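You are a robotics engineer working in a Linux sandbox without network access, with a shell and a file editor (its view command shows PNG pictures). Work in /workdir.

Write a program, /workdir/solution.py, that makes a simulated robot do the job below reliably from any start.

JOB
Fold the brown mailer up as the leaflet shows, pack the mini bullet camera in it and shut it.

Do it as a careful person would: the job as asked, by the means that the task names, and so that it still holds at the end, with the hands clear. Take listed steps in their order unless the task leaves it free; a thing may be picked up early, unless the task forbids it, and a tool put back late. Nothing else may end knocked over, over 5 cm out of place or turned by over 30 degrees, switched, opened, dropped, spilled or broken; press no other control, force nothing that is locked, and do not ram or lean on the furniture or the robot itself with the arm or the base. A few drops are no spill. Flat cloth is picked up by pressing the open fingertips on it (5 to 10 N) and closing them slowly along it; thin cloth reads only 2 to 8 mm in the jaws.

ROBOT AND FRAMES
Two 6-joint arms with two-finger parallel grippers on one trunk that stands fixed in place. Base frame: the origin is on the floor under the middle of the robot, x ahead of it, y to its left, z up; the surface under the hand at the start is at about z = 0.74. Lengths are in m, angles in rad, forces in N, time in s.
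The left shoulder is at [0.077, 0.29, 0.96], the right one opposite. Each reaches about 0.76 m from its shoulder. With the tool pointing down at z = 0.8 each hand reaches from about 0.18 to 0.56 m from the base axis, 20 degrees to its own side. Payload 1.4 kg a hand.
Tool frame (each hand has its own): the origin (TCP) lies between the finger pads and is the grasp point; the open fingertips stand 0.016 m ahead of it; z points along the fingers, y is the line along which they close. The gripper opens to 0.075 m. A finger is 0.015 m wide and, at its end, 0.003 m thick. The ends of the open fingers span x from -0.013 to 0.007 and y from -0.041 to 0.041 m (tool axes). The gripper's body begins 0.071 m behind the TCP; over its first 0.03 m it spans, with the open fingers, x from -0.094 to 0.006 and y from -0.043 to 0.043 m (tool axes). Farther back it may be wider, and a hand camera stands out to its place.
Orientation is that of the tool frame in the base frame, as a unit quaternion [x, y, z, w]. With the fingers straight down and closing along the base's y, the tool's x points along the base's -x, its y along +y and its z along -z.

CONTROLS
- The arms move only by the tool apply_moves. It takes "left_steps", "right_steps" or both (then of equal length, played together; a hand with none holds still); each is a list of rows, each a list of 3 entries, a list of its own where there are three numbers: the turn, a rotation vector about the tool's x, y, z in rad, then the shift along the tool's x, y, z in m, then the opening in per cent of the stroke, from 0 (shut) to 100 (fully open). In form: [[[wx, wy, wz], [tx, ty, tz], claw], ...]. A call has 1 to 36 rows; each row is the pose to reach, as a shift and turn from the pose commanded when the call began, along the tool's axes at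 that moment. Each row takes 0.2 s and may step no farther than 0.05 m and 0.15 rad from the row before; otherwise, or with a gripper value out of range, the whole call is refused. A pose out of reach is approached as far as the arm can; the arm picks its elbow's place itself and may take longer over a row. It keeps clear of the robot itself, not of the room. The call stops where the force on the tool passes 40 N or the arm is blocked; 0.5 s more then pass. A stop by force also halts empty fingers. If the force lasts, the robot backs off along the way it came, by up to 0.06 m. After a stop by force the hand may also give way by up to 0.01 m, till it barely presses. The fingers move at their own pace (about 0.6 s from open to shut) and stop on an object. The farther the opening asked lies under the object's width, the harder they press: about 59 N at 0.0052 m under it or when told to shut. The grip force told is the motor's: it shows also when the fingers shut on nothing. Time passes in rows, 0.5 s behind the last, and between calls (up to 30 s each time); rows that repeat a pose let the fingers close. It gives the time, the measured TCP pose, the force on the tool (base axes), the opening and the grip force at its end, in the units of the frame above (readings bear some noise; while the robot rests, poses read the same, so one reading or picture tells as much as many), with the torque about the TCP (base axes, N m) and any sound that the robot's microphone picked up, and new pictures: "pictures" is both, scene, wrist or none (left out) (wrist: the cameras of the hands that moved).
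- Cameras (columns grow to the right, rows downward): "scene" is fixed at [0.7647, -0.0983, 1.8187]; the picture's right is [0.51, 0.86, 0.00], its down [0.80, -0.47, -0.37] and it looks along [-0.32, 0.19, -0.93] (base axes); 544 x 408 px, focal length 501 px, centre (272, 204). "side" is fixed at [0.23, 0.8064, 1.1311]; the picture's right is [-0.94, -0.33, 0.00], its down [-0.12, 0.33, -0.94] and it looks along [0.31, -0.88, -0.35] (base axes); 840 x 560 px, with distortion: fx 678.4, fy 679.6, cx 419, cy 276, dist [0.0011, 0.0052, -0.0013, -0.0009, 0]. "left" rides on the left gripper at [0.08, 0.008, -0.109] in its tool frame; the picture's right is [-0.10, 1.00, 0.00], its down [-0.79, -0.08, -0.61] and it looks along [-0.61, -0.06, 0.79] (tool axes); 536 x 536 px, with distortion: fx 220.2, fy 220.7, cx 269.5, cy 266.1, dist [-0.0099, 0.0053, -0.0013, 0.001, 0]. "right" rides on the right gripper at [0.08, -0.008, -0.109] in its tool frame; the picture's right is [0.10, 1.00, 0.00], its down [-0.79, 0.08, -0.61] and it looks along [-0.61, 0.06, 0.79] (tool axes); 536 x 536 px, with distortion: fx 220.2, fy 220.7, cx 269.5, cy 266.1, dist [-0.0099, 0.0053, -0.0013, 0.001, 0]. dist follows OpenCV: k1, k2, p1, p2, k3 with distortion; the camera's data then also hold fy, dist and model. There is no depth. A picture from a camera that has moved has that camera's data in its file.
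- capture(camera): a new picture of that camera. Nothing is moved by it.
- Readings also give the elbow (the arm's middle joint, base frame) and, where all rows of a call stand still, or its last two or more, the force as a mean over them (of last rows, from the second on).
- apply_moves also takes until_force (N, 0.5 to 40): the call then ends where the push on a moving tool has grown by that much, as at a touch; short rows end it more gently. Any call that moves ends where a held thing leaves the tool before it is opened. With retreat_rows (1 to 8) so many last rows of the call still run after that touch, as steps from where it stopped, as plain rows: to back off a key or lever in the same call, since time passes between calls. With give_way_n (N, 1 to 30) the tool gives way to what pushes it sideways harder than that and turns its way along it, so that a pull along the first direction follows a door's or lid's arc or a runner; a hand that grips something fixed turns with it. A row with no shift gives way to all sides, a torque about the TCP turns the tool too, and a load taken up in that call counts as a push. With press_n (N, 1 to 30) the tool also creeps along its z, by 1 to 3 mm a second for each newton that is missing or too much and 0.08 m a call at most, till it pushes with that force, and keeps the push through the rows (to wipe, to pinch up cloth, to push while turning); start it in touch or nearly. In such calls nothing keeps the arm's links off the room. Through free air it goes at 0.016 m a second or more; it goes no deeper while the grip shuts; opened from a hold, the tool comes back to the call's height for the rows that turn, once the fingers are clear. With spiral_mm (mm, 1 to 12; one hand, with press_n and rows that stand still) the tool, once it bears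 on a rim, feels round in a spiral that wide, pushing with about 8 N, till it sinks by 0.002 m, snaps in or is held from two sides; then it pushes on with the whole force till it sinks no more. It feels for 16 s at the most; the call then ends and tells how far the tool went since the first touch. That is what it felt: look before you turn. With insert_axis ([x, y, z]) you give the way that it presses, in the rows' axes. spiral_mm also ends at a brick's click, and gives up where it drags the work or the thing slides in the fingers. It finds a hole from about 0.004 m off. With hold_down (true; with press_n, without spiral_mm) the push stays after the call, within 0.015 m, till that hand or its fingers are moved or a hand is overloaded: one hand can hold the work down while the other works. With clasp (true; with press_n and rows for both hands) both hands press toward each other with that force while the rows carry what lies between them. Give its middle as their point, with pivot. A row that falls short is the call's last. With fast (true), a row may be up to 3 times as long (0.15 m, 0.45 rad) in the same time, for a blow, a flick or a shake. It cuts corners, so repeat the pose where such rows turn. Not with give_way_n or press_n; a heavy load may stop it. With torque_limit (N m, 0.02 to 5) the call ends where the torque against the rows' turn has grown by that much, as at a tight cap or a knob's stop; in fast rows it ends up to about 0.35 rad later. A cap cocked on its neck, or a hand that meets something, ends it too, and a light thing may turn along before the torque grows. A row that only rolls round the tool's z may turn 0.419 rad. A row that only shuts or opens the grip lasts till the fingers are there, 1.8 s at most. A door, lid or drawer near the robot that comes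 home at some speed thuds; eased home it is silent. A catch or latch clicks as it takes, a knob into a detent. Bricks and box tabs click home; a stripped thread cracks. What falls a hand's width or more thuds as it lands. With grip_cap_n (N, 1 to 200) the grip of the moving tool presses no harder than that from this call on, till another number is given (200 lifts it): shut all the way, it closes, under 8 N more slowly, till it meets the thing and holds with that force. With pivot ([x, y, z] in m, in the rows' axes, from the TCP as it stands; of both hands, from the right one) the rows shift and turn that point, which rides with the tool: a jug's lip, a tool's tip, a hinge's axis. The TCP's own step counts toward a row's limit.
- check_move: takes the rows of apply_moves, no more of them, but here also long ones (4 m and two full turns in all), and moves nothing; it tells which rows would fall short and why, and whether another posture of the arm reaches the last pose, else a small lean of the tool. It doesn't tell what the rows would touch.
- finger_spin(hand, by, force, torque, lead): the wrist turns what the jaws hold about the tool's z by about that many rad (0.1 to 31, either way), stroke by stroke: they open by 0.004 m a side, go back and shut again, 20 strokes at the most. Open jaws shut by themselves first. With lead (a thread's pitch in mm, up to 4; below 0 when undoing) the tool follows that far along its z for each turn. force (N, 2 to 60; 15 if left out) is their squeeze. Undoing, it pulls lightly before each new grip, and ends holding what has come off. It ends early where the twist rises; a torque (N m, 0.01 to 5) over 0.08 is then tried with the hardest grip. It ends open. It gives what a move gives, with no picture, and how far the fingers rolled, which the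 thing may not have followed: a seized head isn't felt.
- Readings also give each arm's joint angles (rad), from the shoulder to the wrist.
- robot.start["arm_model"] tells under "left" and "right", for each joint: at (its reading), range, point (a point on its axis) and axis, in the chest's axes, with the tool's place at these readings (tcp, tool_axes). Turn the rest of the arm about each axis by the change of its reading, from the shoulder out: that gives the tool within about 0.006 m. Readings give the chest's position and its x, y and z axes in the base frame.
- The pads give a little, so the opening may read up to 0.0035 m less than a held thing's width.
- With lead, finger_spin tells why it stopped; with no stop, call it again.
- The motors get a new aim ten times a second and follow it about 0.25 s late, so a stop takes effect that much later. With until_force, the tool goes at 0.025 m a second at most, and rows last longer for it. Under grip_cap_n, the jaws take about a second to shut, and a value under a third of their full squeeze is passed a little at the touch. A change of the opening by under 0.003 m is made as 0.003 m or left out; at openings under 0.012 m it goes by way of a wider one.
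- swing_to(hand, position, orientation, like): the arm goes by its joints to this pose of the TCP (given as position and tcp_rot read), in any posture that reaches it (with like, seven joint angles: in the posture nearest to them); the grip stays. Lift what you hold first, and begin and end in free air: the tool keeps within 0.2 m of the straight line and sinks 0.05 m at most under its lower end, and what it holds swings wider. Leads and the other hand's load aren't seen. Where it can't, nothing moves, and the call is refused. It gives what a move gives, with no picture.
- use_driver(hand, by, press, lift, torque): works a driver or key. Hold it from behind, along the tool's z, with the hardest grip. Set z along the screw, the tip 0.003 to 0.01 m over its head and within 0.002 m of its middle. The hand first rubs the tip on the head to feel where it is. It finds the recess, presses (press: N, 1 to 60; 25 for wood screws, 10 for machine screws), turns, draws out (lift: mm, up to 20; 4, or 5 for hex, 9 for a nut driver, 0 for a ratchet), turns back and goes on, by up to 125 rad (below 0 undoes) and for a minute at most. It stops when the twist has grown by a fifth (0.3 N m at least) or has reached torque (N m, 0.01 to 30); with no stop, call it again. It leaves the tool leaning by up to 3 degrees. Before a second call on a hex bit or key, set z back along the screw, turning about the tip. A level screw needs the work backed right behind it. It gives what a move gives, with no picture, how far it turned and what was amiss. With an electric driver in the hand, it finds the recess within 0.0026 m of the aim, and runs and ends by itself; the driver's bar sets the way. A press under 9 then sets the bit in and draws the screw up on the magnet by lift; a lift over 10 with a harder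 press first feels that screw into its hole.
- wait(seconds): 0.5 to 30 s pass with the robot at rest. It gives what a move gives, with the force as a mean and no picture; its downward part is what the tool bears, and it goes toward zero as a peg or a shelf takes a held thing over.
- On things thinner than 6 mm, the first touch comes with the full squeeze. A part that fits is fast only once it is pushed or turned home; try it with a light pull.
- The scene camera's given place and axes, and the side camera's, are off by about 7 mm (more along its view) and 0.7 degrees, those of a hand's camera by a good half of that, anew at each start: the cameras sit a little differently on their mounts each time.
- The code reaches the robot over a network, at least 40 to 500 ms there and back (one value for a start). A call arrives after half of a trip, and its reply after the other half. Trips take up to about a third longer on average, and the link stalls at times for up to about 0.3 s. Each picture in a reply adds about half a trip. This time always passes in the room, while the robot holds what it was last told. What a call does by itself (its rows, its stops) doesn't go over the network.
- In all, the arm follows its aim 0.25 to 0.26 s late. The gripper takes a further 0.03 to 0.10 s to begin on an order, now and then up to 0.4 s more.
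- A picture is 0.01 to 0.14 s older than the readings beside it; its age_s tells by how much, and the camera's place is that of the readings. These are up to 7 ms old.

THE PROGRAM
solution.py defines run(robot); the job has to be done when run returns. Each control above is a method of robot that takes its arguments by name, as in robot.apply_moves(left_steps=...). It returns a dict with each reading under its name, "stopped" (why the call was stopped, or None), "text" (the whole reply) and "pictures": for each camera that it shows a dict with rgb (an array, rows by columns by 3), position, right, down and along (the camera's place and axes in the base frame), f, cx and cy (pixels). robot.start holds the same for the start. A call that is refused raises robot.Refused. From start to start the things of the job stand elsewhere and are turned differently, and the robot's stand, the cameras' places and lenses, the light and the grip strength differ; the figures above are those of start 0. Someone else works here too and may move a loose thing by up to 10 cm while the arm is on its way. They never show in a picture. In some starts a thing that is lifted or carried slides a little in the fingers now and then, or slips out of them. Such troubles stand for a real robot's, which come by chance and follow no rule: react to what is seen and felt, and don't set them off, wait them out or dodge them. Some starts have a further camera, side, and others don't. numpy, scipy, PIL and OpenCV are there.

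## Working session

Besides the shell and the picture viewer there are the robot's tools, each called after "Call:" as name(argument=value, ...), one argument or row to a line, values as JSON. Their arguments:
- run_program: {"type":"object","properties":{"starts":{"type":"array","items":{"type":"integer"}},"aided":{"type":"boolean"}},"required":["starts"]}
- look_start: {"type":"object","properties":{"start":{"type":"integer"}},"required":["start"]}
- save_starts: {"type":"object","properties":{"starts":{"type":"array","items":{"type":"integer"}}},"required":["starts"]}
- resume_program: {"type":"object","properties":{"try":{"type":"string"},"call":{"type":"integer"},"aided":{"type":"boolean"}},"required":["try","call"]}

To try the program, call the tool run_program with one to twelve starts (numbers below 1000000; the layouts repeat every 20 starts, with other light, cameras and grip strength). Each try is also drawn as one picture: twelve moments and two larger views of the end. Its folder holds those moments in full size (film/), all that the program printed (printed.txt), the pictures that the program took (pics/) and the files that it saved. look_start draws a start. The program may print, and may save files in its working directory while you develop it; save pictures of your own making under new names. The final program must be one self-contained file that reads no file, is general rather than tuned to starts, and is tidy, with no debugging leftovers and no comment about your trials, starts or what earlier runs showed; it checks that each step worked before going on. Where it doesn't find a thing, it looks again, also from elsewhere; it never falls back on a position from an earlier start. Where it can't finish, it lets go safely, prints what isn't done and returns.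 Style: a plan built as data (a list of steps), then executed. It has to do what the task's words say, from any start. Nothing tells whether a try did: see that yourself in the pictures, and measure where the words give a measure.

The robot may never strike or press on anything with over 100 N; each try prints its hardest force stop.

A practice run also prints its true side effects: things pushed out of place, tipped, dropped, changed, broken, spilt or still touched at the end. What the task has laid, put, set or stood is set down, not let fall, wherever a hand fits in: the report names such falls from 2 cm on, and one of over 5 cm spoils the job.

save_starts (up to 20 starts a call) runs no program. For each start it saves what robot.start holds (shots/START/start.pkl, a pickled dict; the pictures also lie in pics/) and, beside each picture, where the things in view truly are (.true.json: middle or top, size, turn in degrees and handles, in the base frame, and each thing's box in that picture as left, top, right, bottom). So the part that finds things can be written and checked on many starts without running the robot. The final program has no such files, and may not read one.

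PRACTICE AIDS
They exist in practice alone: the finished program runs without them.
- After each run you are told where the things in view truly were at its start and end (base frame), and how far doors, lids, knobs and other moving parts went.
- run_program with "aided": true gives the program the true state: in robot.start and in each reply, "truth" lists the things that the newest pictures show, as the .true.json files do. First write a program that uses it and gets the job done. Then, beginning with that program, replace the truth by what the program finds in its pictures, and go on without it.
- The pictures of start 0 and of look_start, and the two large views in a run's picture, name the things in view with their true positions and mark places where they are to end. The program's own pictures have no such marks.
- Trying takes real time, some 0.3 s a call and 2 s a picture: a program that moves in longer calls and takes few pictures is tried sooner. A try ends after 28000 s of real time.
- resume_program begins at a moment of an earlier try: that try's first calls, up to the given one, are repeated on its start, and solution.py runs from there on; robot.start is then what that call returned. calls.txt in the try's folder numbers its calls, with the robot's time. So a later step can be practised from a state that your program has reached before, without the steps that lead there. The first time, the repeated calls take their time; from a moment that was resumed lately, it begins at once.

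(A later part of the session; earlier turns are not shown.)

```bash
cd /workdir && cat src/d_steps.py
```

```text
# ---------------------------------------------------------------- the hands' ways

FINGER = 3.0        # the thickness of a fingertip
FREE_AHEAD = 550.0  # the leaflet stands beyond this
BLADE = np.vstack([np.linspace((tip, y, 16), (root, 2 * y, -71), 40) for tip, root in [(5, 6), (-9, -60)] for y in (-FINGER, FINGER)])


def stance(lean=0.0, tilt=0.0, roll=90.0, azimuth=0.0):
    """The hand leans toward the azimuth and tilts to the right of it; with a roll of +-90 its jaws close along the azimuth."""
    return turn(z=azimuth) @ turn(y=lean) @ turn(x=tilt) @ turn(z=roll)


def steps_between(first, last, step):
    return np.linspace(first, last, int(np.ceil(abs(last - first) / step)) + 1)


def pinch_ways(mailer, name, along, flip, lean, dip, tilt=0.0, press=31.0):
    """Bends a flap up with one hand: one fingertip stands behind the crease, the other takes the edge, and the hand rolls."""
    crease, length, angle = mailer.crease(name), PANELS[name].length, mailer.angles[name]
    inset = min(STROKE - 7 - length * cos(angle), 28)
    level = -dip if length * sin(angle) < 6 else 2

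    def pinch(roll, width, push=0.0, lift=0.0):
        return aim(crease, (-inset, along, CARD / 2 + lift), stance(-roll, tilt, 90 * flip), width, flip, (0, 0, -push))

    depth = length * sin(angle - max(level, -2)) - inset * sin(level)
    rolling = []
    for roll in steps_between(level, lean, 0.6):
        slope = np.degrees(np.arcsin(min((depth + inset * sin(roll)) / length, 0.8)))
        rolling.append(pinch(roll, length * cos(slope) + inset * cos(roll), press - max(roll, 0) / 8).opened(0))
    return {'above': [pinch(level, STROKE, lift=20 + length * sin(angle))],
            'land': [pinch(level, STROKE, press)],
            'shut': rolling[:1], 'roll': rolling[1:], 'unroll': [pinch(lean / 2, STROKE, 14)],
            'leave': [pinch(0, STROKE, 4), pinch(0, STROKE, lift=length + 10)]}


@dataclass
class Grip:
    """How a hand holds a panel by its edge: where its fingertips are, and how it is tilted in the panel's plane."""
    side: str
    panel: str
    out: float
    along: float = 0.0
    tilt: float = 0.0
    flip: int = 1

    def on(self, mailer, width=0.0, press=0.0, moment=np.zeros(3)):
        face = mailer.face(self.panel)
        return aim(face, (self.out, self.along, 0), stance(90, self.tilt, 90 * self.flip), width,
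                   force=face[2, :3] * -press, moment=moment @ face[:3, :3])


def bearing(state, name, out, along, attitude, push=0.0, width=0.0, finger=0):
    """A finger bears on a flap's outer face, its tip behind the point (out, along); `attitude` is in the mailer's frame."""
    face = state.face(name)
    point = place(inverse(state.frame) @ face, (out, along, 0))
    tool = aim(state.frame, point, attitude, width, finger).tool
    blade = BLADE * (1, 0.5 if finger else 1, 1) + (0, finger * (width + FINGER) / 2, 0)
    own, (low, high) = place(inverse(face) @ tool, blade), PANELS[name].bounds
    over = np.all((own[:, :2] > low) & (own[:, :2] < high), axis=1)
    tool = shift(*-face[:3, 2] * (own[over, 2].max() + CARD / 2)) @ tool
    tool = shift(z=max(0, TABLE_Z + 4 - place(tool, blade)[:, 2].min())) @ tool
    force = face[:3, 2] * push
    return Aim(tool, width, force, np.cross(tool[:3, :3] @ (TIP + (0, finger * width / 2, 0)), force))


def floor_ways(mailer, side, u=15.0, v=45.0, tilt=30.0, lean=0.0, press=25.0):
    """The shut fingers press the floor down, from the hand's own side."""
    s = SIDES[side]

    def at(push=0.0):
        return aim(mailer.frame, (u, s * v, CARD), stance(lean, -s * tilt, -90 * s), force=(0, 0, -push))

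    return {'above': [at().moved(z=70).drawn_back(20)], 'land': [at(press)], 'leave': [at(), at().moved(z=70).drawn_back(30)]}


def middle_ways(mailer, side):
    return floor_ways(mailer, side, 14, 8, 34, press=28)


def raise_ways(mailer, station, final, angle, tilt, flip):
    """Raises the back wall by its left ear: the mailer slides to its station, then the ear straightens as the wall comes over."""
    name = 'left back ear'
    grip = Grip('left', name, 27, -4, tilt, flip)

    def at(wall, part=1.0):
        state = mailer.toward(station, part).folded({'back wall': wall, name: np.interp(wall, (36, 92), (angle, 0))})
        return grip.on(state, press=wall / 15, moment=-state.crease('back wall')[:3, 1] * 1.5 * mailer.spring('back wall', wall))

    sliding = [at(np.interp(part, (0, 1), (mailer.angles['back wall'], 36)), part) for part in np.linspace(0, 1, 7)]
    upright = mailer.toward(station, 1).folded({'back wall': 77, name: 16})
    easing = [grip.on(upright.folded({'back wall': wall, name: (118 - wall) / 3}), press=wall / 30) for wall in (118, 104, 90, 78)]
    easing += [grip.on(upright.toward(final, part)) for part in (0.5, 1)]
    reach, opened = Aim(sliding[0].tool, 64), Aim(easing[-1].tool, 30)
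    return {'above': [reach.moved(z=50)], 'reach': [reach], 'shut': sliding[:1], 'slide': sliding[1:],
            'rise': [at(wall) for wall in steps_between(42, 104, 6)], 'over': [at(wall) for wall in steps_between(110, 130, 7)],
            'ease': easing, 'open': [opened], 'leave': [opened.drawn_back(45), opened.drawn_back(45).moved(-90, 50, 15)]}


def front_wall_ways(mailer, along=42, tilt=37):
    """One finger scoops the lifted front wall up and over, and presses it down so far that it stays upright."""
    name = 'front wall'

    def at(angle, push=1.0):
        lean, width, out = (np.interp(angle, (30, 70, 130), keys) for keys in ((-29, -12, -5), (46, 36, 26), (50, 45, 44)))
        force = push * max(mailer.spring(name, angle), 0) / 34
        return bearing(mailer.folded({name: angle}), name, out, -along, stance(lean, -tilt, -90), force, width, -1)

    outward, rest = mailer.crease(name)[:3, 0], mailer.angles[name]
    first, last = at(rest, 0).moved(*18 * outward), at(88, 0).moved(*10 * outward)
    return {'above': [first.moved(z=40)], 'reach': [first], 'lift': [at(angle) for angle in steps_between(rest, max(rest, 60), 4)],
            'sweep': [at(angle) for angle in steps_between(max(rest, 60), 112, 6)],
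            'flatten': [at(angle) for angle in (122, 132, 140, 146)],
            'leave': [at(angle, 0) for angle in (130, 115, 100)] + [last, last.moved(z=45)]}


def nudge_ways(mailer, side, angle):
    """Pushes the front wall to an angle near its own, from the inside or from the outside."""
    s = SIDES[side]
    inward = 1 if angle > mailer.angles['front wall'] else -1

    def at(wall, clear=0.0):
        face = mailer.folded({'front wall': wall}).face('front wall')
        u, _, z = place(inverse(mailer.frame) @ face, (52, 0, 0))
        return aim(mailer.frame, (u - inward * (6 + clear), s * 45, z - 10), stance(-8, -s * 22, -90 * s))

    first = at(mailer.angles['front wall'], 14)
    return {'above': [first.moved(z=45)], 'reach': [first], 'sweep': [at(angle).pushing(mailer.frame[:3, 0] * 3 * inward)],
            'leave': [first, first.moved(z=45)]}


EAR = {  # at three angles of the ear: the hand's lean, tilt and roll, how far the wall gives, and the height of the push
    'back': [(-12, -28, -28), (42, 36, 5), (0, 0, 0), (74, 74, 56), (26, 23, 22)],
    'front': [(-12, -5, 0), (30, 34, 30), (90, 90, 90), (87, 87, 72), (18, 18, 22)]}


def ear_ways(mailer, side, wall, most):
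    """Sweeps an ear round to the inner face of its wall, pushing low so that the wall gives little."""
    name, s, back = f'{side} {wall} ear', SIDES[side], 1 if wall == 'back' else -1
    rest = mailer.angles[name]

    def at(angle, push=True):
        lean, tilt, roll, upright, height = (np.interp(angle, (0, 60, 150), keys) for keys in EAR[wall])
        upright, height = (np.interp(angle - rest, (0, 20), pair) for pair in ((mailer.angles[f'{wall} wall'], upright), (height + 5 + 5 * back, height)))
        state = mailer.folded({name: angle, f'{wall} wall': upright})
        return bearing(state, name, 36, s * back * (29.5 - height), stance(lean, -s * tilt, -s * roll), push * max(mailer.spring(name, angle), 0) / 28)

    first, last = at(rest), at(75, False)
    behind = first.moved(*-15 * mailer.face(name)[:3, 2])
    clear = last.moved(*mailer.frame[:3, 1] * s * 12)
    return {'above': [behind.drawn_back(70)], 'reach': [behind, first],
            'sweep': [at(angle) for angle in steps_between(rest, most, 10)[1:]],
            'leave': [at(angle, False) for angle in (135, 115, 95)] + [clear, clear.drawn_back(60)]}


def tipped(mailer, side, angle):
    """The mailer, tipped about the edge of its floor on that side."""
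    s = SIDES[side]
    return Mailer(mailer.frame @ shift(y=s * 93) @ turn(x=-s * angle) @ shift(y=-s * 93), mailer.angles)


def upright_ways(mailer, side, press=20.0):
    """Takes a folded back ear and presses it down on the floor, which holds the mailer and keeps its back wall upright."""
    name, s = f'{side} back ear', SIDES[side]
    grip = Grip(side, name, 28, -s * 2, s * 48, -s)
    reach = grip.on(mailer, 36)
    walls = steps_between(mailer.angles['back wall'], 91, 8)
    states = [mailer.folded({'back wall': wall, name: ear}) for wall, ear in zip(walls, np.linspace(mailer.angles[name], 86, len(walls)))]
    rising = [grip.on(state, press=push) for state, push in zip(states, np.linspace(3, press, len(walls)))]
    opened = grip.on(states[-1], 30)
    return {"above": [reach.drawn_back(45)], "reach": [reach], "shut": rising[:1], 'rise': rising[1:],
            'tip': [grip.on(tipped(states[-1], side, 9), press=8)], 'level': rising[-1:],
            'ease': [grip.on(states[-1].folded({'back wall': 85}), press=7)],
            'open': [opened], 'leave': [opened.drawn_back(60)]}


def steady_ways(mailer, side, press=10.0, u=-18.0, lean=-43.0, z=26.0):
    """Takes the mailer by a finished side."""
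    s = SIDES[side]

    def at(state, width=0.0, push=0.0):
        return aim(state.frame, (u, s * 90, z), stance(lean, 0, 0), width, force=(0, 0, -push))

    reach = at(mailer, 40)
    above = reach.drawn_back(30).moved(z=35)
    return {'above': [above], 'reach': [reach], 'shut': [at(mailer)], 'rise': [at(mailer, push=press)],
            'tip': [at(tipped(mailer, side, 9), push=press / 2)], 'level': [at(mailer, push=press)], 'ease': [at(mailer, push=press)],
            'open': [at(mailer), reach], 'leave': [above]}


def roll_ways(mailer, side, u=-8.0):
    """Lifts a side by its inner wall and rolls it over the ears; the jaws open round it on the way and squeeze it home."""
    s = SIDES[side]
    names = [f'{side} {part}' for part in ('outer wall', 'wall top', 'inner wall')]
    rest = [mailer.angles[name] for name in names]

    def at(angles, out, lean, tilt, width, push):
        state = mailer.folded(dict(zip(names, np.maximum(angles, rest))))
        return bearing(state, names[2], out, -s * u, stance(-lean, -s * tilt, 0), push, width, -s)

    keys = np.array(ROLL)
    path = [at(key[:3], *key[3:]) for key in keys]
    outward = s * mailer.frame[:3, 1]
    first = path[0]
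    opened = Aim(path[-1].tool, 34)
    return {'above': [first.moved(*40 * outward + (0, 0, 40))], 'reach': [first.moved(*40 * outward), first],
            'sweep': path[1:-4], 'squeeze': path[-4:], 'open': [opened], 'leave': [opened.drawn_back(70)]}


ROLL = [  # the three creases; where the finger bears; lean, tilt, opening; push
    (12, 6, 6, 35, 5, 42, 0, 0), (24, 7, 7, 36, 8, 42, 0, 1), (36, 7, 7, 37, 11, 42, 0, 1), (48, 7, 7, 37, 14, 40, 0, 1),
    (60, 7, 7, 37, 18, 38, 0, 1), (72, 7, 7, 36, 22, 36, 0, 1), (84, 7, 7, 35, 26, 34, 0, 1), (92, 10, 10, 34, 30, 32, 10, 2),
    (92, 28, 12, 35, 32, 32, 35, 2), (92, 46, 12, 36, 32, 30, 56, 2), (92, 64, 12, 37, 32, 28, 58, 2), (91, 82, 12, 38, 32, 24, 56, 2),
    (90, 92, 24, 40, 32, 18, 50, 2), (90, 92, 42, 44, 32, 12, 42, 2), (90, 92, 58, 49, 32, 6, 33, 2),
    (90, 90, 70, 51, 32, 2, 26, 2), (90, 90, 84, 50, 32, 0, 14, 0)]


def seat_ways(mailer, side, press):
    """Presses on a rolled side's inner edge, which drives its tabs into the floor's slots."""
    goal = aim(mailer.frame, (0, SIDES[side] * 85, 63), stance(-22, -5 * SIDES[side], -90 * SIDES[side]), force=(0, 0, -press))
    return {'above': [goal.moved(z=30)], 'land': [goal], 'leave': [goal.moved(), goal.moved(z=30).drawn_back(20)]}


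def item_ways(frame, tilt, flip, lean, opening=70.0, lift=25.0):
    """Takes or leaves the camera, which lies along the frame's y; the hand tilts along it."""
    def at(width, up=0.0):
        attitude = stance(lean, tilt, 90 * flip)
        return aim(frame, place(attitude, (0, 0, -12)) + (0, 0, ITEM[2] / 2 + up), attitude, width)

    return {'above': [at(opening, 150)], 'reach': [at(opening)], 'shut': [at(0)], 'lifted': [at(0, lift)]}


def wing_ways(mailer, side, height=45.0, tilt=67.0, flip=-1):
    """Sweeps a wing round with one finger while the other opens behind the lid, and squeezes it flat."""
    name, s = f'{side} lid wing', SIDES[side]
    lid = mailer.angles['back wall'] + mailer.angles['lid'] - 90

    def at(angle, width, push=True):
        force = push * max(mailer.spring(name, angle), 0) / 33
        giving = np.interp(angle - mailer.angles[name], (0, 15), (0, 12)) * max(cos(angle), 0) * push
        state = mailer.folded({name: angle, 'lid': mailer.angles['lid'] + giving})
        return bearing(state, name, np.interp(angle, (100, 150), (40, 33)), s * (50 - height), stance(-lid, -s * tilt, 90 * s * flip), force, width, s * flip)

    def width(angle):
        return np.interp(angle, (20, 70, 110, 130, 150, 166), (0, 60, 60, 46, 28, 11))

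    first = at(mailer.angles[name], width(mailer.angles[name]))
    behind = first.moved(*-16 * mailer.face(name)[:3, 2])
    last = at(105, 56, False)
    outward = s * 50 * mailer.frame[:3, 1]
    return {'above': [behind.moved(*outward)], 'reach': [behind, first],
            'sweep': [at(angle, width(angle)) for angle in steps_between(mailer.angles[name], 135, 10)[1:]],
            'squeeze': [at(angle, width(angle), False) for angle in (150, 166)],
            'leave': [at(135, 44, False), last, last.moved(*outward)]}


def tuck_ways(mailer, most=110.0, lid=-30.0, along=40.0, tilt=-50.0, flip=1):
    """Takes the tuck flap by its edge and bends it forward while the lid is drawn back."""
    name = 'tuck flap'
    grip = Grip('left', name, 28, along, tilt, flip)

    def at(angle, lean, width=0.0, bend=True):
        state = mailer.folded({name: angle, 'lid': lean})
        return grip.on(state, width, moment=-state.crease(name)[:3, 1] * mailer.spring(name, angle) * bend)

    angles = steps_between(mailer.angles[name], most, 8)
    lids = np.linspace(mailer.angles['lid'], lid, len(angles))
    reach, last = at(angles[0], lids[0], 44, False), at(KEPT * (most - ELASTIC), lid / 4, 40, False)
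    return {'above': [reach.drawn_back(45)], 'reach': [reach], 'shut': [at(angles[0], lids[0])],
            'bend': [at(*pair) for pair in zip(angles, lids)], 'ease': [last.opened(0)], 'open': [last], 'leave': [last.drawn_back(45)]}


def rim_ways(mailer, side, press=20.0, u=8.0, tilt=22.0, lean=-8.0):
    """Holds the mailer down by the top of a side wall, beside the lid's wing."""
    s = SIDES[side]
    goal = aim(mailer.frame, (u, s * 91, 62), stance(lean, -s * tilt, 0), 7, force=(0, -s * press / 8, -press))
    beside = goal.moved(*s * 25 * mailer.frame[:3, 1] + (0, 0, 22))
    return {'above': [beside], 'land': [goal], 'leave': [goal.moved(), beside]}


CLOSE = [  # the lid's and the tuck flap's angles; how far below the ridge the two fingers bear; the hand's tilt
    (8, 68, 37, 20, 36), (18, 76, 37, 21, 30), (28, 82, 37, 22, 22), (35, 90, 37, 24, 14), (39, 102, 37, 28, 6), (42, 114, 37, 32, 0),
    (44, 126, 36, 35, 0), (47, 137, 35, 36, 0), (55, 137, 35, 38, 0), (63, 134, 35, 41, 0), (71, 126, 33, 43, 0)]


def close_ways(mailer, along=30.0, flip=-1, press=8.0):
    """The jaws pinch the ridge between lid and tuck flap and take it down till the flap is inside; the far finger presses the lid home."""
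    def state(lid, tuck):
        return mailer.folded({'lid': lid + 90 - mailer.angles['back wall'], 'tuck flap': tuck})

    def on(state, name, out):
        return place(inverse(mailer.frame) @ state.face(name), (out, along, -CARD / 2))

    def pinch(lid, tuck, near, far, tilt):
        near, far = on(state(lid, tuck), 'tuck flap', near), on(state(lid, tuck), 'lid', PANELS['lid'].length - far)
        du, _, dz = far - near
        spare = np.interp(tuck, (90, 114), (8, 0))
        push = (np.interp(tuck, (85, 110), (0, 2)), 0, -2)
        return aim(mailer.frame, near + (0, 0, 7 * sin(tilt)), stance(-max(atan(dz, du), 0), -tilt, 90 * flip), np.hypot(du, dz) + spare, flip, push)

    def lower(lid, lean, width, push=3.0):
        return aim(mailer.frame, on(state(lid, 90), 'lid', 64), stance(lean, 0, 90 * flip), width, -flip, (0, 0, -push))

    first = pinch(mailer.angles['back wall'] + mailer.angles['lid'] - 90, mailer.angles['tuck flap'], 37, 12, 40)
    return {'above': [first.moved(z=25)], 'reach': [first], 'sweep': [pinch(*key) for key in CLOSE],
            'lower': [lower(75, -20, 46), lower(78, -5, 70), lower(90, -3, 70)],
            'press': [lower(90, -3, 70, press)], 'leave': [lower(90, -3, 70).moved(z=50)]}


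def carry_states(mailer, station, limit=np.inf):
    """The mailer on its way to another place, never farther out than `limit`."""
    distance, angle = gap(mailer.frame, mailer.toward(station, 1).frame)
    states = [mailer.toward(station, part) for part in steps_between(0, 1, 1 / max(distance / 30, angle / 8, 1))]
    return [Mailer(shift(x=min(0, limit - state.corners()[:, 0].max())) @ state.frame, state.angles) for state in states]


def carry_ways(mailer, station, panel, tilt, flip):
    """Takes the mailer by the edge of a raised panel and slides it to a station."""
    grip = Grip('left', panel, 28, 0, tilt, flip)
    states = carry_states(mailer, station)
    reach, opened = grip.on(mailer, 36), grip.on(states[-1], 30)
    return {'above': [reach.drawn_back(55)], 'reach': [reach], 'shut': [grip.on(mailer)],
            'carry': [grip.on(state, press=2) for state in states], 'open': [opened], 'leave': [opened.drawn_back(55)]}


def drag_ways(mailer, station, angle, tilt, high):
    """Takes the lifted left back ear and draws the blank to a station by it, which bends the ear upright."""
    name = 'left back ear'
    grip = Grip('left', name, (4 + 20 * cos(angle)) / sin(angle), 6, tilt, -1)
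    taken = mailer.folded({name: max(angle, mailer.angles[name])})
    reach, outward = grip.on(taken, 40), taken.crease(name)[:3, 0] * 35
    states = carry_states(taken, station, max(mailer.corners()[:, 0].max(), FREE_AHEAD))
    bends = np.linspace(taken.angles[name], 98, len(states))
    eased = grip.on(states[-1].folded({name: 62}))
    return {'above': [reach.moved(*outward + (0, 0, high))], 'reach': [reach.moved(*outward), reach], 'shut': [grip.on(taken, press=1)],
            'carry': [grip.on(state.folded({name: bend}), press=1) for state, bend in zip(states, bends)],
            'ease': [eased], 'open': [eased.opened(18)], 'leave': [eased.opened(18).drawn_back(70)]}
```

```bash
cd /workdir && cat src/e_job.py
```

```text
# ---------------------------------------------------------------- the job

RAISING, RAISED, BENCH = np.array([(350, 80, 42), (355, 30, 0), (425, 20, -2)], float)     # x, y, heading
ANYWHERE, NEAR, CLOSE_BY = np.inf, (40, 45, 20), (25, 22, 7)     # how far from the bench the mailer may be
ASIDE = shift(420, -420, TABLE_Z)
SIDE_CREASES = ('outer wall', 'wall top', 'inner wall')


def hovering(x, y, z):
    return Aim(shift(x, y, z) @ DOWN, STROKE)


class Job:
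    def __init__(self, robot):
        self.arms = Arms(robot)
        self.eyes = Eyes(self.arms)
        self.item = None            # the bullet camera's frame, where it was last seen
        self.holding = None         # the hand that holds the mailer, and the function that lays out its ways
        self.held = {}              # those ways
        self.resting = set()
        self.clicks = dict.fromkeys(SIDES, 0)

    @property
    def mailer(self):
        return self.eyes.belief.mailer

    def angle(self, name):
        return self.eyes.belief[name][0]

    def around(self, side, load=0.0):
        other = OTHER[side]
        return Obstacles(FURNITURE + self.mailer.blocks(), balls(other, self.arms.arm[other].aim, True), load)

    # ---- looking and getting there

    def look(self, bent={}, slid=4.0, hands=SIDES):
        self.eyes.look([*self.eyes.fixed, *hands], slid, bent)

    def travel(self, side, goal, load=0.0):
        self.resting.discard(side)
        self.arms.correct(side, np.radians(self.eyes.belief[f'{side} joints']))
        self.arms.travel(side, goal, self.around(side, load))

    def rest(self, side):
        if side not in self.resting and not (self.holding and self.holding[0] == side):
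            self.travel(side, hovering(360, 310 * SIDES[side], 920))
            self.resting.add(side)

    def approach(self, side, make, see=None, **choices):
        """Goes above a place of work, looks from there, and lays out the hand's ways from what it sees."""
        self.rest(OTHER[side])
        for _ in range(4):
            choice = easiest(side, partial(make, self.mailer), **choices)
            above = make(self.mailer, **choice)['above'][0]
            self.travel(side, above)
            (see or partial(self.look, slid=1.5, hands=[side]))()
            self.arms.correct(side, np.radians(self.eyes.belief[f'{side} joints']))
            ways = make(self.mailer, **choice)
            if gap(self.arms.tool(side), ways['above'][0].tool)[0] < 20:
                self.arms.move(side, ways['above'], rest=0)
                return ways
        raise Trouble('things keep moving')

    def grasp(self, side, ways, force=200):
        self.arms.move(side, ways['reach'], pace=12)
        self.arms.move(side, ways['shut'], pace=100, rest=3, grip=force)

    def hold(self, holding):
        if holding == self.holding:
            return
        self.let_go()
        if holding:
            side, make = holding
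            ways = self.approach(side, lambda mailer: make(mailer, side))
            self.holding, self.held = holding, ways
            if 'land' in ways:
                self.arms.press(side, *ways['land'])
            else:
                self.grasp(side, ways)
                self.arms.move(side, ways['rise'])
            self.look({'back wall': 90} if make is upright_ways else {}, hands=[OTHER[side]])

    def let_go(self):
        if self.holding:
            self.rest(OTHER[self.holding[0]])
            side, self.holding = self.holding[0], None
            self.arms.move(side, self.held.get('open', []) + self.held['leave'], pace=25)

    def back_off(self):
        """Frees both hands, the one that holds the mailer last."""
        for side in sorted(SIDES, key=lambda side: bool(self.holding) and side == self.holding[0]):
            if self.holding and side == self.holding[0]:
                self.let_go()
            elif side not in self.resting:
                self.arms.withdraw(side)
            self.rest(side)

    # ---- the bullet camera

    def survey(self):
        for side in ('right', 'left'):
            self.arms.travel(side, hovering(340, 340 * SIDES[side], 950), Obstacles(FURNITURE))
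        self.eyes.find_blank('scene', 240, 60)
        x, y, _ = self.eyes.belief['mailer']
        x, y = np.clip(x + 10, 320, 390), np.clip(y + 70, 180, 310)
        for side, across in (('left', y), ('right', y - 310)):
            self.travel(side, hovering(x, across, 950))
            self.eyes.find_blank(side, 60, 10)
        if 'side' in self.eyes.fixed:
            try:
                self.eyes.find_blank('side', 40, 5)
            except Trouble:
                self.eyes.fixed.remove('side')
        self.find_item()

    def find_item(self):
        for y in (None, -200, -400, -30):
            if y:
                self.rest('left')
                self.travel('right', hovering(390, y, 950))
            self.eyes.take(['scene', 'right'])
            self.item = self.eyes.item((440, -200), 330, 0.72)
            if self.item is not None:
                return
        raise Trouble('the bullet camera is not seen')

    def see_item(self):
        self.eyes.take(['right'])
        frame = self.eyes.item(self.item[:2, 3], 42, 0.33)
        if frame is None:
            return self.find_item()
        self.item = frame @ turn(z=180 * round((heading(self.item) - heading(frame)) / 180))

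    def take_item(self, lift, **choices):
        chosen = {}

        def make(_, half, **attitude):
            chosen.update(attitude)
            return item_ways(self.item @ turn(z=half), lift=lift, **attitude)

        ways = self.approach('right', make, self.see_item, half=(0, 180), **choices)
        self.grasp('right', ways, 30)
        self.arms.move('right', ways['lifted'])
        return chosen

    def put_item(self, ways):
        """Carries the camera to a place and sets it down; tells whether it was still in the hand."""
        self.arms.move('right', ways['lifted'], pace=30)
        kept = self.arms.width('right') > 30
        if kept:
            self.arms.move('right', [ways['shut'][0].moved(z=-1)], pace=10)
            self.arms.move('right', ways['reach'], rest=3)
        self.arms.move('right', ways['above'])

    def set_aside(self):
        attitude = self.take_item(22, tilt=(0, 15, 30, -15, -30), flip=(1, -1), lean=(0, -10, 10))
        here = self.arms.arm['right'].aim

        def make(half):
            ways = item_ways(ASIDE @ turn(z=half), lift=22, **attitude)
            return {**ways, 'lifted': [here.toward(ways['lifted'][0], part) for part in np.linspace(0.1, 1, 10)]}

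        self.put_item(make(**easiest('right', make, half=(0, 180, 25, -25, 155, -155))))
        self.item = ASIDE
        self.see_item()

    def pack(self):
        attitude = self.take_item(90, tilt=(25,), flip=(1,), lean=(-10,))
        inside = self.mailer.frame @ shift(2, 0, CARD) @ turn(z=-8)
        self.travel('right', item_ways(inside, lift=90, **attitude)['lifted'][0], load=45)
        self.look(hands=['right'])
        self.arms.correct('right', np.radians(self.eyes.belief['right joints']))
        self.item = self.mailer.frame @ shift(2, 0, CARD) @ turn(z=-8)
        self.put_item(item_ways(self.item, opening=56, lift=90, **attitude))
        self.see_item()
        self.look()

    def is_aside(self):
        return self.item[1, 3] < -350 or self.is_packed()

    def is_packed(self):
        inside = inverse(self.mailer.frame) @ self.item
        return abs(inside[0, 3]) < 20 and abs(inside[1, 3]) < 28

    # ---- the folds

    def pinch_up(self, name, along, lean, flips, squeeze):
        side, arms = 'left', self.arms
        ways = self.approach(side, partial(pinch_ways, name=name, along=along, lean=lean, dip=4), tilt=(0, -10, 10, -20, 20), flip=flips)
        higher = arms.press(side, *ways['land'])
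        ways = {key: [replace(goal, tool=shift(z=higher) @ goal.tool) for goal in way] for key, way in ways.items()}
        arms.move(side, ways['shut'], pace=100, rest=3, grip=squeeze)
        if arms.width(side) > 30:
            arms.move(side, ways['roll'])
            arms.move(side, ways['unroll'], pace=30)
        arms.move(side, ways['leave'], pace=30)
        self.look({name: max(self.angle(name), 20)}, slid=8)

    def drag(self):
        ways = self.approach('left', partial(drag_ways, station=RAISING), high=(45, 20), angle=(50, 60, 70, 80), tilt=(0, -10, 10, -15, 20))
        self.grasp('left', ways)
        for part in ('carry', 'ease', 'open', 'leave'):
            self.arms.move('left', ways[part], rest=2)
        x, y, _ = place(ways['ease'][0].tool, TIP) - place(turn(z=RAISING[2]), (78, 100, 0))
        self.eyes.expect('mailer', (x, y, RAISING[2]), 10)
        self.look({'left back ear': 50}, slid=12)

    def raise_back(self):
        arms = self.arms
        ways = self.approach('left', partial(raise_ways, station=RAISED, final=BENCH + (10, -2, 5), angle=70, tilt=42, flip=-1))
        self.grasp('left', ways)
        arms.move('left', ways['slide'])
        self.eyes.expect('mailer', RAISED, 8)
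        self.look({'back wall': 30, 'left back ear': 70}, slid=10, hands=['right'])
        self.resting.add('left')
        floor = self.approach('right', partial(floor_ways, side='right', u=-28, v=-10, tilt=25, lean=-10, press=20))
        self.resting.discard('left')
        arms.press('right', *floor['land'])
        arms.move('left', ways['rise'])
        arms.move('right', [floor['leave'][0], floor['leave'][0].moved(-30, -40, 70), floor['leave'][0].moved(-50, -150, 120)])
        arms.move('left', ways['over'])
        arms.settle('left', 16, 2)
        arms.move('left', ways['ease'])
        arms.move('left', ways['open'], rest=3)
        arms.move('left', ways['leave'])
        self.eyes.expect('mailer', BENCH, 10)
        self.look({'back wall': 66, 'left back ear': 18}, slid=12)

    def raise_front(self):
        side, arms = 'left', self.arms
        ways = self.approach(side, front_wall_ways)
        arms.follow(side, ways['reach'], 2)
        arms.move(side, ways['lift'], pace=10)
        if arms.miss(side) > 20:
            raise Trouble('the finger is caught')
        arms.move(side, ways['sweep'])
        arms.follow(side, ways['flatten'], 14)
        arms.move(side, ways['leave'], pace=25)
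        self.look({'front wall': 81, 'left front ear': -3, 'right front ear': -3})

    def sweep(self, side, make, bent, most=12.0):
        ways = self.approach(side, partial(make, side=side))
        self.arms.move(side, ways['reach'], pace=12)
        self.arms.move(side, ways['sweep'], pace=12 if 'squeeze' in ways else 20)
        if most:
            self.arms.settle(side, most)
        if 'squeeze' in ways:
            self.arms.move(side, ways['squeeze'], pace=12, rest=2, grip=200)
        self.arms.move(side, ways['leave'], pace=25)
        self.look(bent)

    def roll(self, side):
        arms, other, clicks = self.arms, OTHER[side], self.arms.clicks
        ways = self.approach(side, partial(roll_ways, side=side))
        arms.move(other, self.held['tip'], pace=10)
        arms.move(side, ways['reach'], pace=15)
        arms.move(other, self.held['level'], pace=10)
        arms.move(side, ways['sweep'][:7], pace=10)
        arms.move(other, self.held['ease'], pace=10)
        arms.move(side, ways['sweep'][7:] + ways['squeeze'], pace=10, grip=200)
        arms.move(side, [arms.arm[side].aim.opened(0)], rest=3)
        arms.move(side, ways['open'], rest=2)
        arms.move(side, ways['leave'])
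        self.clicks[side] += arms.clicks - clicks
        self.look({'back wall': 87, **{f'{side} {name}': 90 for name in SIDE_CREASES}})

    def seat(self, side):
        arms, clicks = self.arms, self.arms.clicks
        ways = self.approach(side, partial(seat_ways, side=side, press=8))
        higher = arms.press(side, *ways['land'])
        for press in (18, 27, 36):
            if self.clicks[side] + arms.clicks - clicks < 2:
                goal = seat_ways(self.mailer, side, press)['land'][0]
                arms.move(side, [replace(goal, tool=shift(z=higher) @ goal.tool)], rest=2)
        arms.move(side, ways['leave'])
        self.clicks[side] += arms.clicks - clicks
        self.look({f'{side} {name}': 90 for name in SIDE_CREASES[1:]})

    def set_straight(self, within):
        """Slides the mailer back to where both hands reach all of it, by the firmest handle that it has."""
        for _ in range(2):
            if self.is_at(BENCH, within):
                return
            self.let_go()
            panel = next((name for name in ('left outer wall', 'front wall') if self.angle(name) > 50), 'left back ear')
            make = partial(carry_ways, station=BENCH, panel=panel)
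            ways = self.approach('left', make, tilt=(0, -20, 20, 42, 30), flip=(1, -1))
            self.grasp('left', ways)
            self.arms.move('left', ways['carry'])
            self.arms.settle('left', 4)
            self.arms.move('left', ways['open'], rest=3)
            self.arms.move('left', ways['leave'])
            self.eyes.expect('mailer', BENCH, 8)
            self.look(slid=10)

    def bend_tuck(self):
        ways = self.approach('left', tuck_ways)
        self.grasp('left', ways)
        for part in ('bend', 'ease', 'open', 'leave'):
            self.arms.move('left', ways[part], rest=2)
        self.look({'tuck flap': 53, 'lid': -2})

    def shut(self):
        arms = self.arms
        ways = self.approach('left', close_ways)
        arms.move('left', ways['reach'], pace=12)
        arms.move('left', ways['sweep'][:4], pace=10)
        self.look({'lid': 35, 'tuck flap': 80}, hands=['right'])
        self.resting.add('left')
        self.hold(('right', rim_ways))
        self.resting.discard('left')
        arms.correct('left', np.radians(self.eyes.belief['left joints']))
        ways = close_ways(self.mailer)
        arms.follow('left', ways['sweep'][4:], 7)
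        for part in ('lower', 'press', 'leave'):
            arms.move('left', ways[part], pace=10)
        self.let_go()
        for side in SIDES:
            self.rest(side)
        self.look({'lid': 90, 'tuck flap': 88})

    def is_at(self, station, within):
        return np.all(np.abs(self.eyes.belief['mailer'] - station) < within)


# ---------------------------------------------------------------- the plan

@dataclass
class Step:
    goal: str
    act: callable
    done: callable
    holding: tuple = None   # the hand that holds the mailer meanwhile, and how
    within: tuple = CLOSE_BY
    back: int = 0           # how many steps to go back when it fails
    tries: int = 3


def bent(name, least, most=180):
    return lambda job: least < job.angle(name) < most


def ear_step(side, wall):
    name = f'{side} {wall} ear'
    make = partial(ear_ways, wall=wall, most={'front': 148, 'back': 160}[wall])
    return Step(f'fold the {name} in', lambda job: job.sweep(side, make, {name: 82}), bent(name, 70), (OTHER[side], floor_ways))


def nudge_step(side, angle, least, most):
    return Step(f'set the front wall between {least} and {most} degrees',
                lambda job: job.sweep(side, partial(nudge_ways, angle=angle), {'front wall': (least + most) / 2}, 0),
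                bent('front wall', least, most), (OTHER[side], floor_ways))


def side_steps(side, make):
    return [Step(f'roll the {side} side over its ears', lambda job: job.roll(side),
                 lambda job: sum(job.angle(f'{side} {name}') for name in SIDE_CREASES) > 250, (OTHER[side], make)),
            Step(f'click the {side} tabs into their slots', lambda job: job.seat(side), lambda job: job.clicks[side] >= 2, (OTHER[side], make))]


def wing_step(side):
    name = f'{side} lid wing'
    return Step(f'bend the {name}', lambda job: job.sweep(side, wing_ways, {name: 87, 'lid': job.angle('lid')}, 0), bent(name, 76), (OTHER[side], steady_ways))


PLAN = [
    Step('find the blank and the bullet camera', Job.survey, lambda job: job.item is not None, within=ANYWHERE),
    Step('set the bullet camera aside', Job.set_aside, Job.is_aside, within=ANYWHERE),
    Step('lift the left back ear', lambda job: job.pinch_up('left back ear', 6, 42, (-1, 1), 9), bent('left back ear', 19), within=ANYWHERE, tries=6),
    Step('draw the blank within reach of both hands', Job.drag, lambda job: job.is_at(RAISING, (55, 35, 10)) and job.angle('left back ear') > 32,
         within=ANYWHERE, back=1),
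    Step('raise the back wall', Job.raise_back, bent('back wall', 48), within=ANYWHERE, back=2),
    Step('lift the front wall', lambda job: job.pinch_up('front wall', -40, 33, (1,), 11), bent('front wall', 14), within=NEAR, tries=8),
    Step('raise the front wall', Job.raise_front, bent('front wall', 74), ('right', middle_ways), NEAR, back=1),
    ear_step('left', 'front'),
    ear_step('left', 'back'),
    ear_step('right', 'front'),
    ear_step('right', 'back'),
    nudge_step('right', 95, 76, 92),
    *side_steps('left', upright_ways),
    *side_steps('right', steady_ways),
    Step('pack the bullet camera', Job.pack, Job.is_packed),
    Step('bend the tuck flap', Job.bend_tuck, bent('tuck flap', 40), ('right', steady_ways)),
    wing_step('left'),
    wing_step('right'),
    Step('shut the lid with its flaps inside', Job.shut, lambda job: job.angle('lid') > 85 and job.angle('tuck flap') > 78),
]


def execute(job, plan):
    """Does each step that is not done yet. Returns the steps that are left."""
    tried, number = [0] * len(plan), 0
    while number < len(plan):
        step = plan[number]
        if step.done(job):
            number += 1
            continue
        if tried[number] == step.tries:
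            break
        tried[number] += 1
        try:
            job.set_straight(step.within)
            job.hold(step.holding)
            step.act(job)
        except (Trouble, job.arms.robot.Refused) as trouble:
            print(f'{step.goal}: {trouble}')
            job.back_off()
            job.look(slid=10)
        if not step.done(job):
            number -= step.back
    return plan[number:]


def run(robot):
    job = Job(robot)
    left = execute(job, PLAN)
    job.back_off()
    for step in left:
        print('not done:', step.goal)
```

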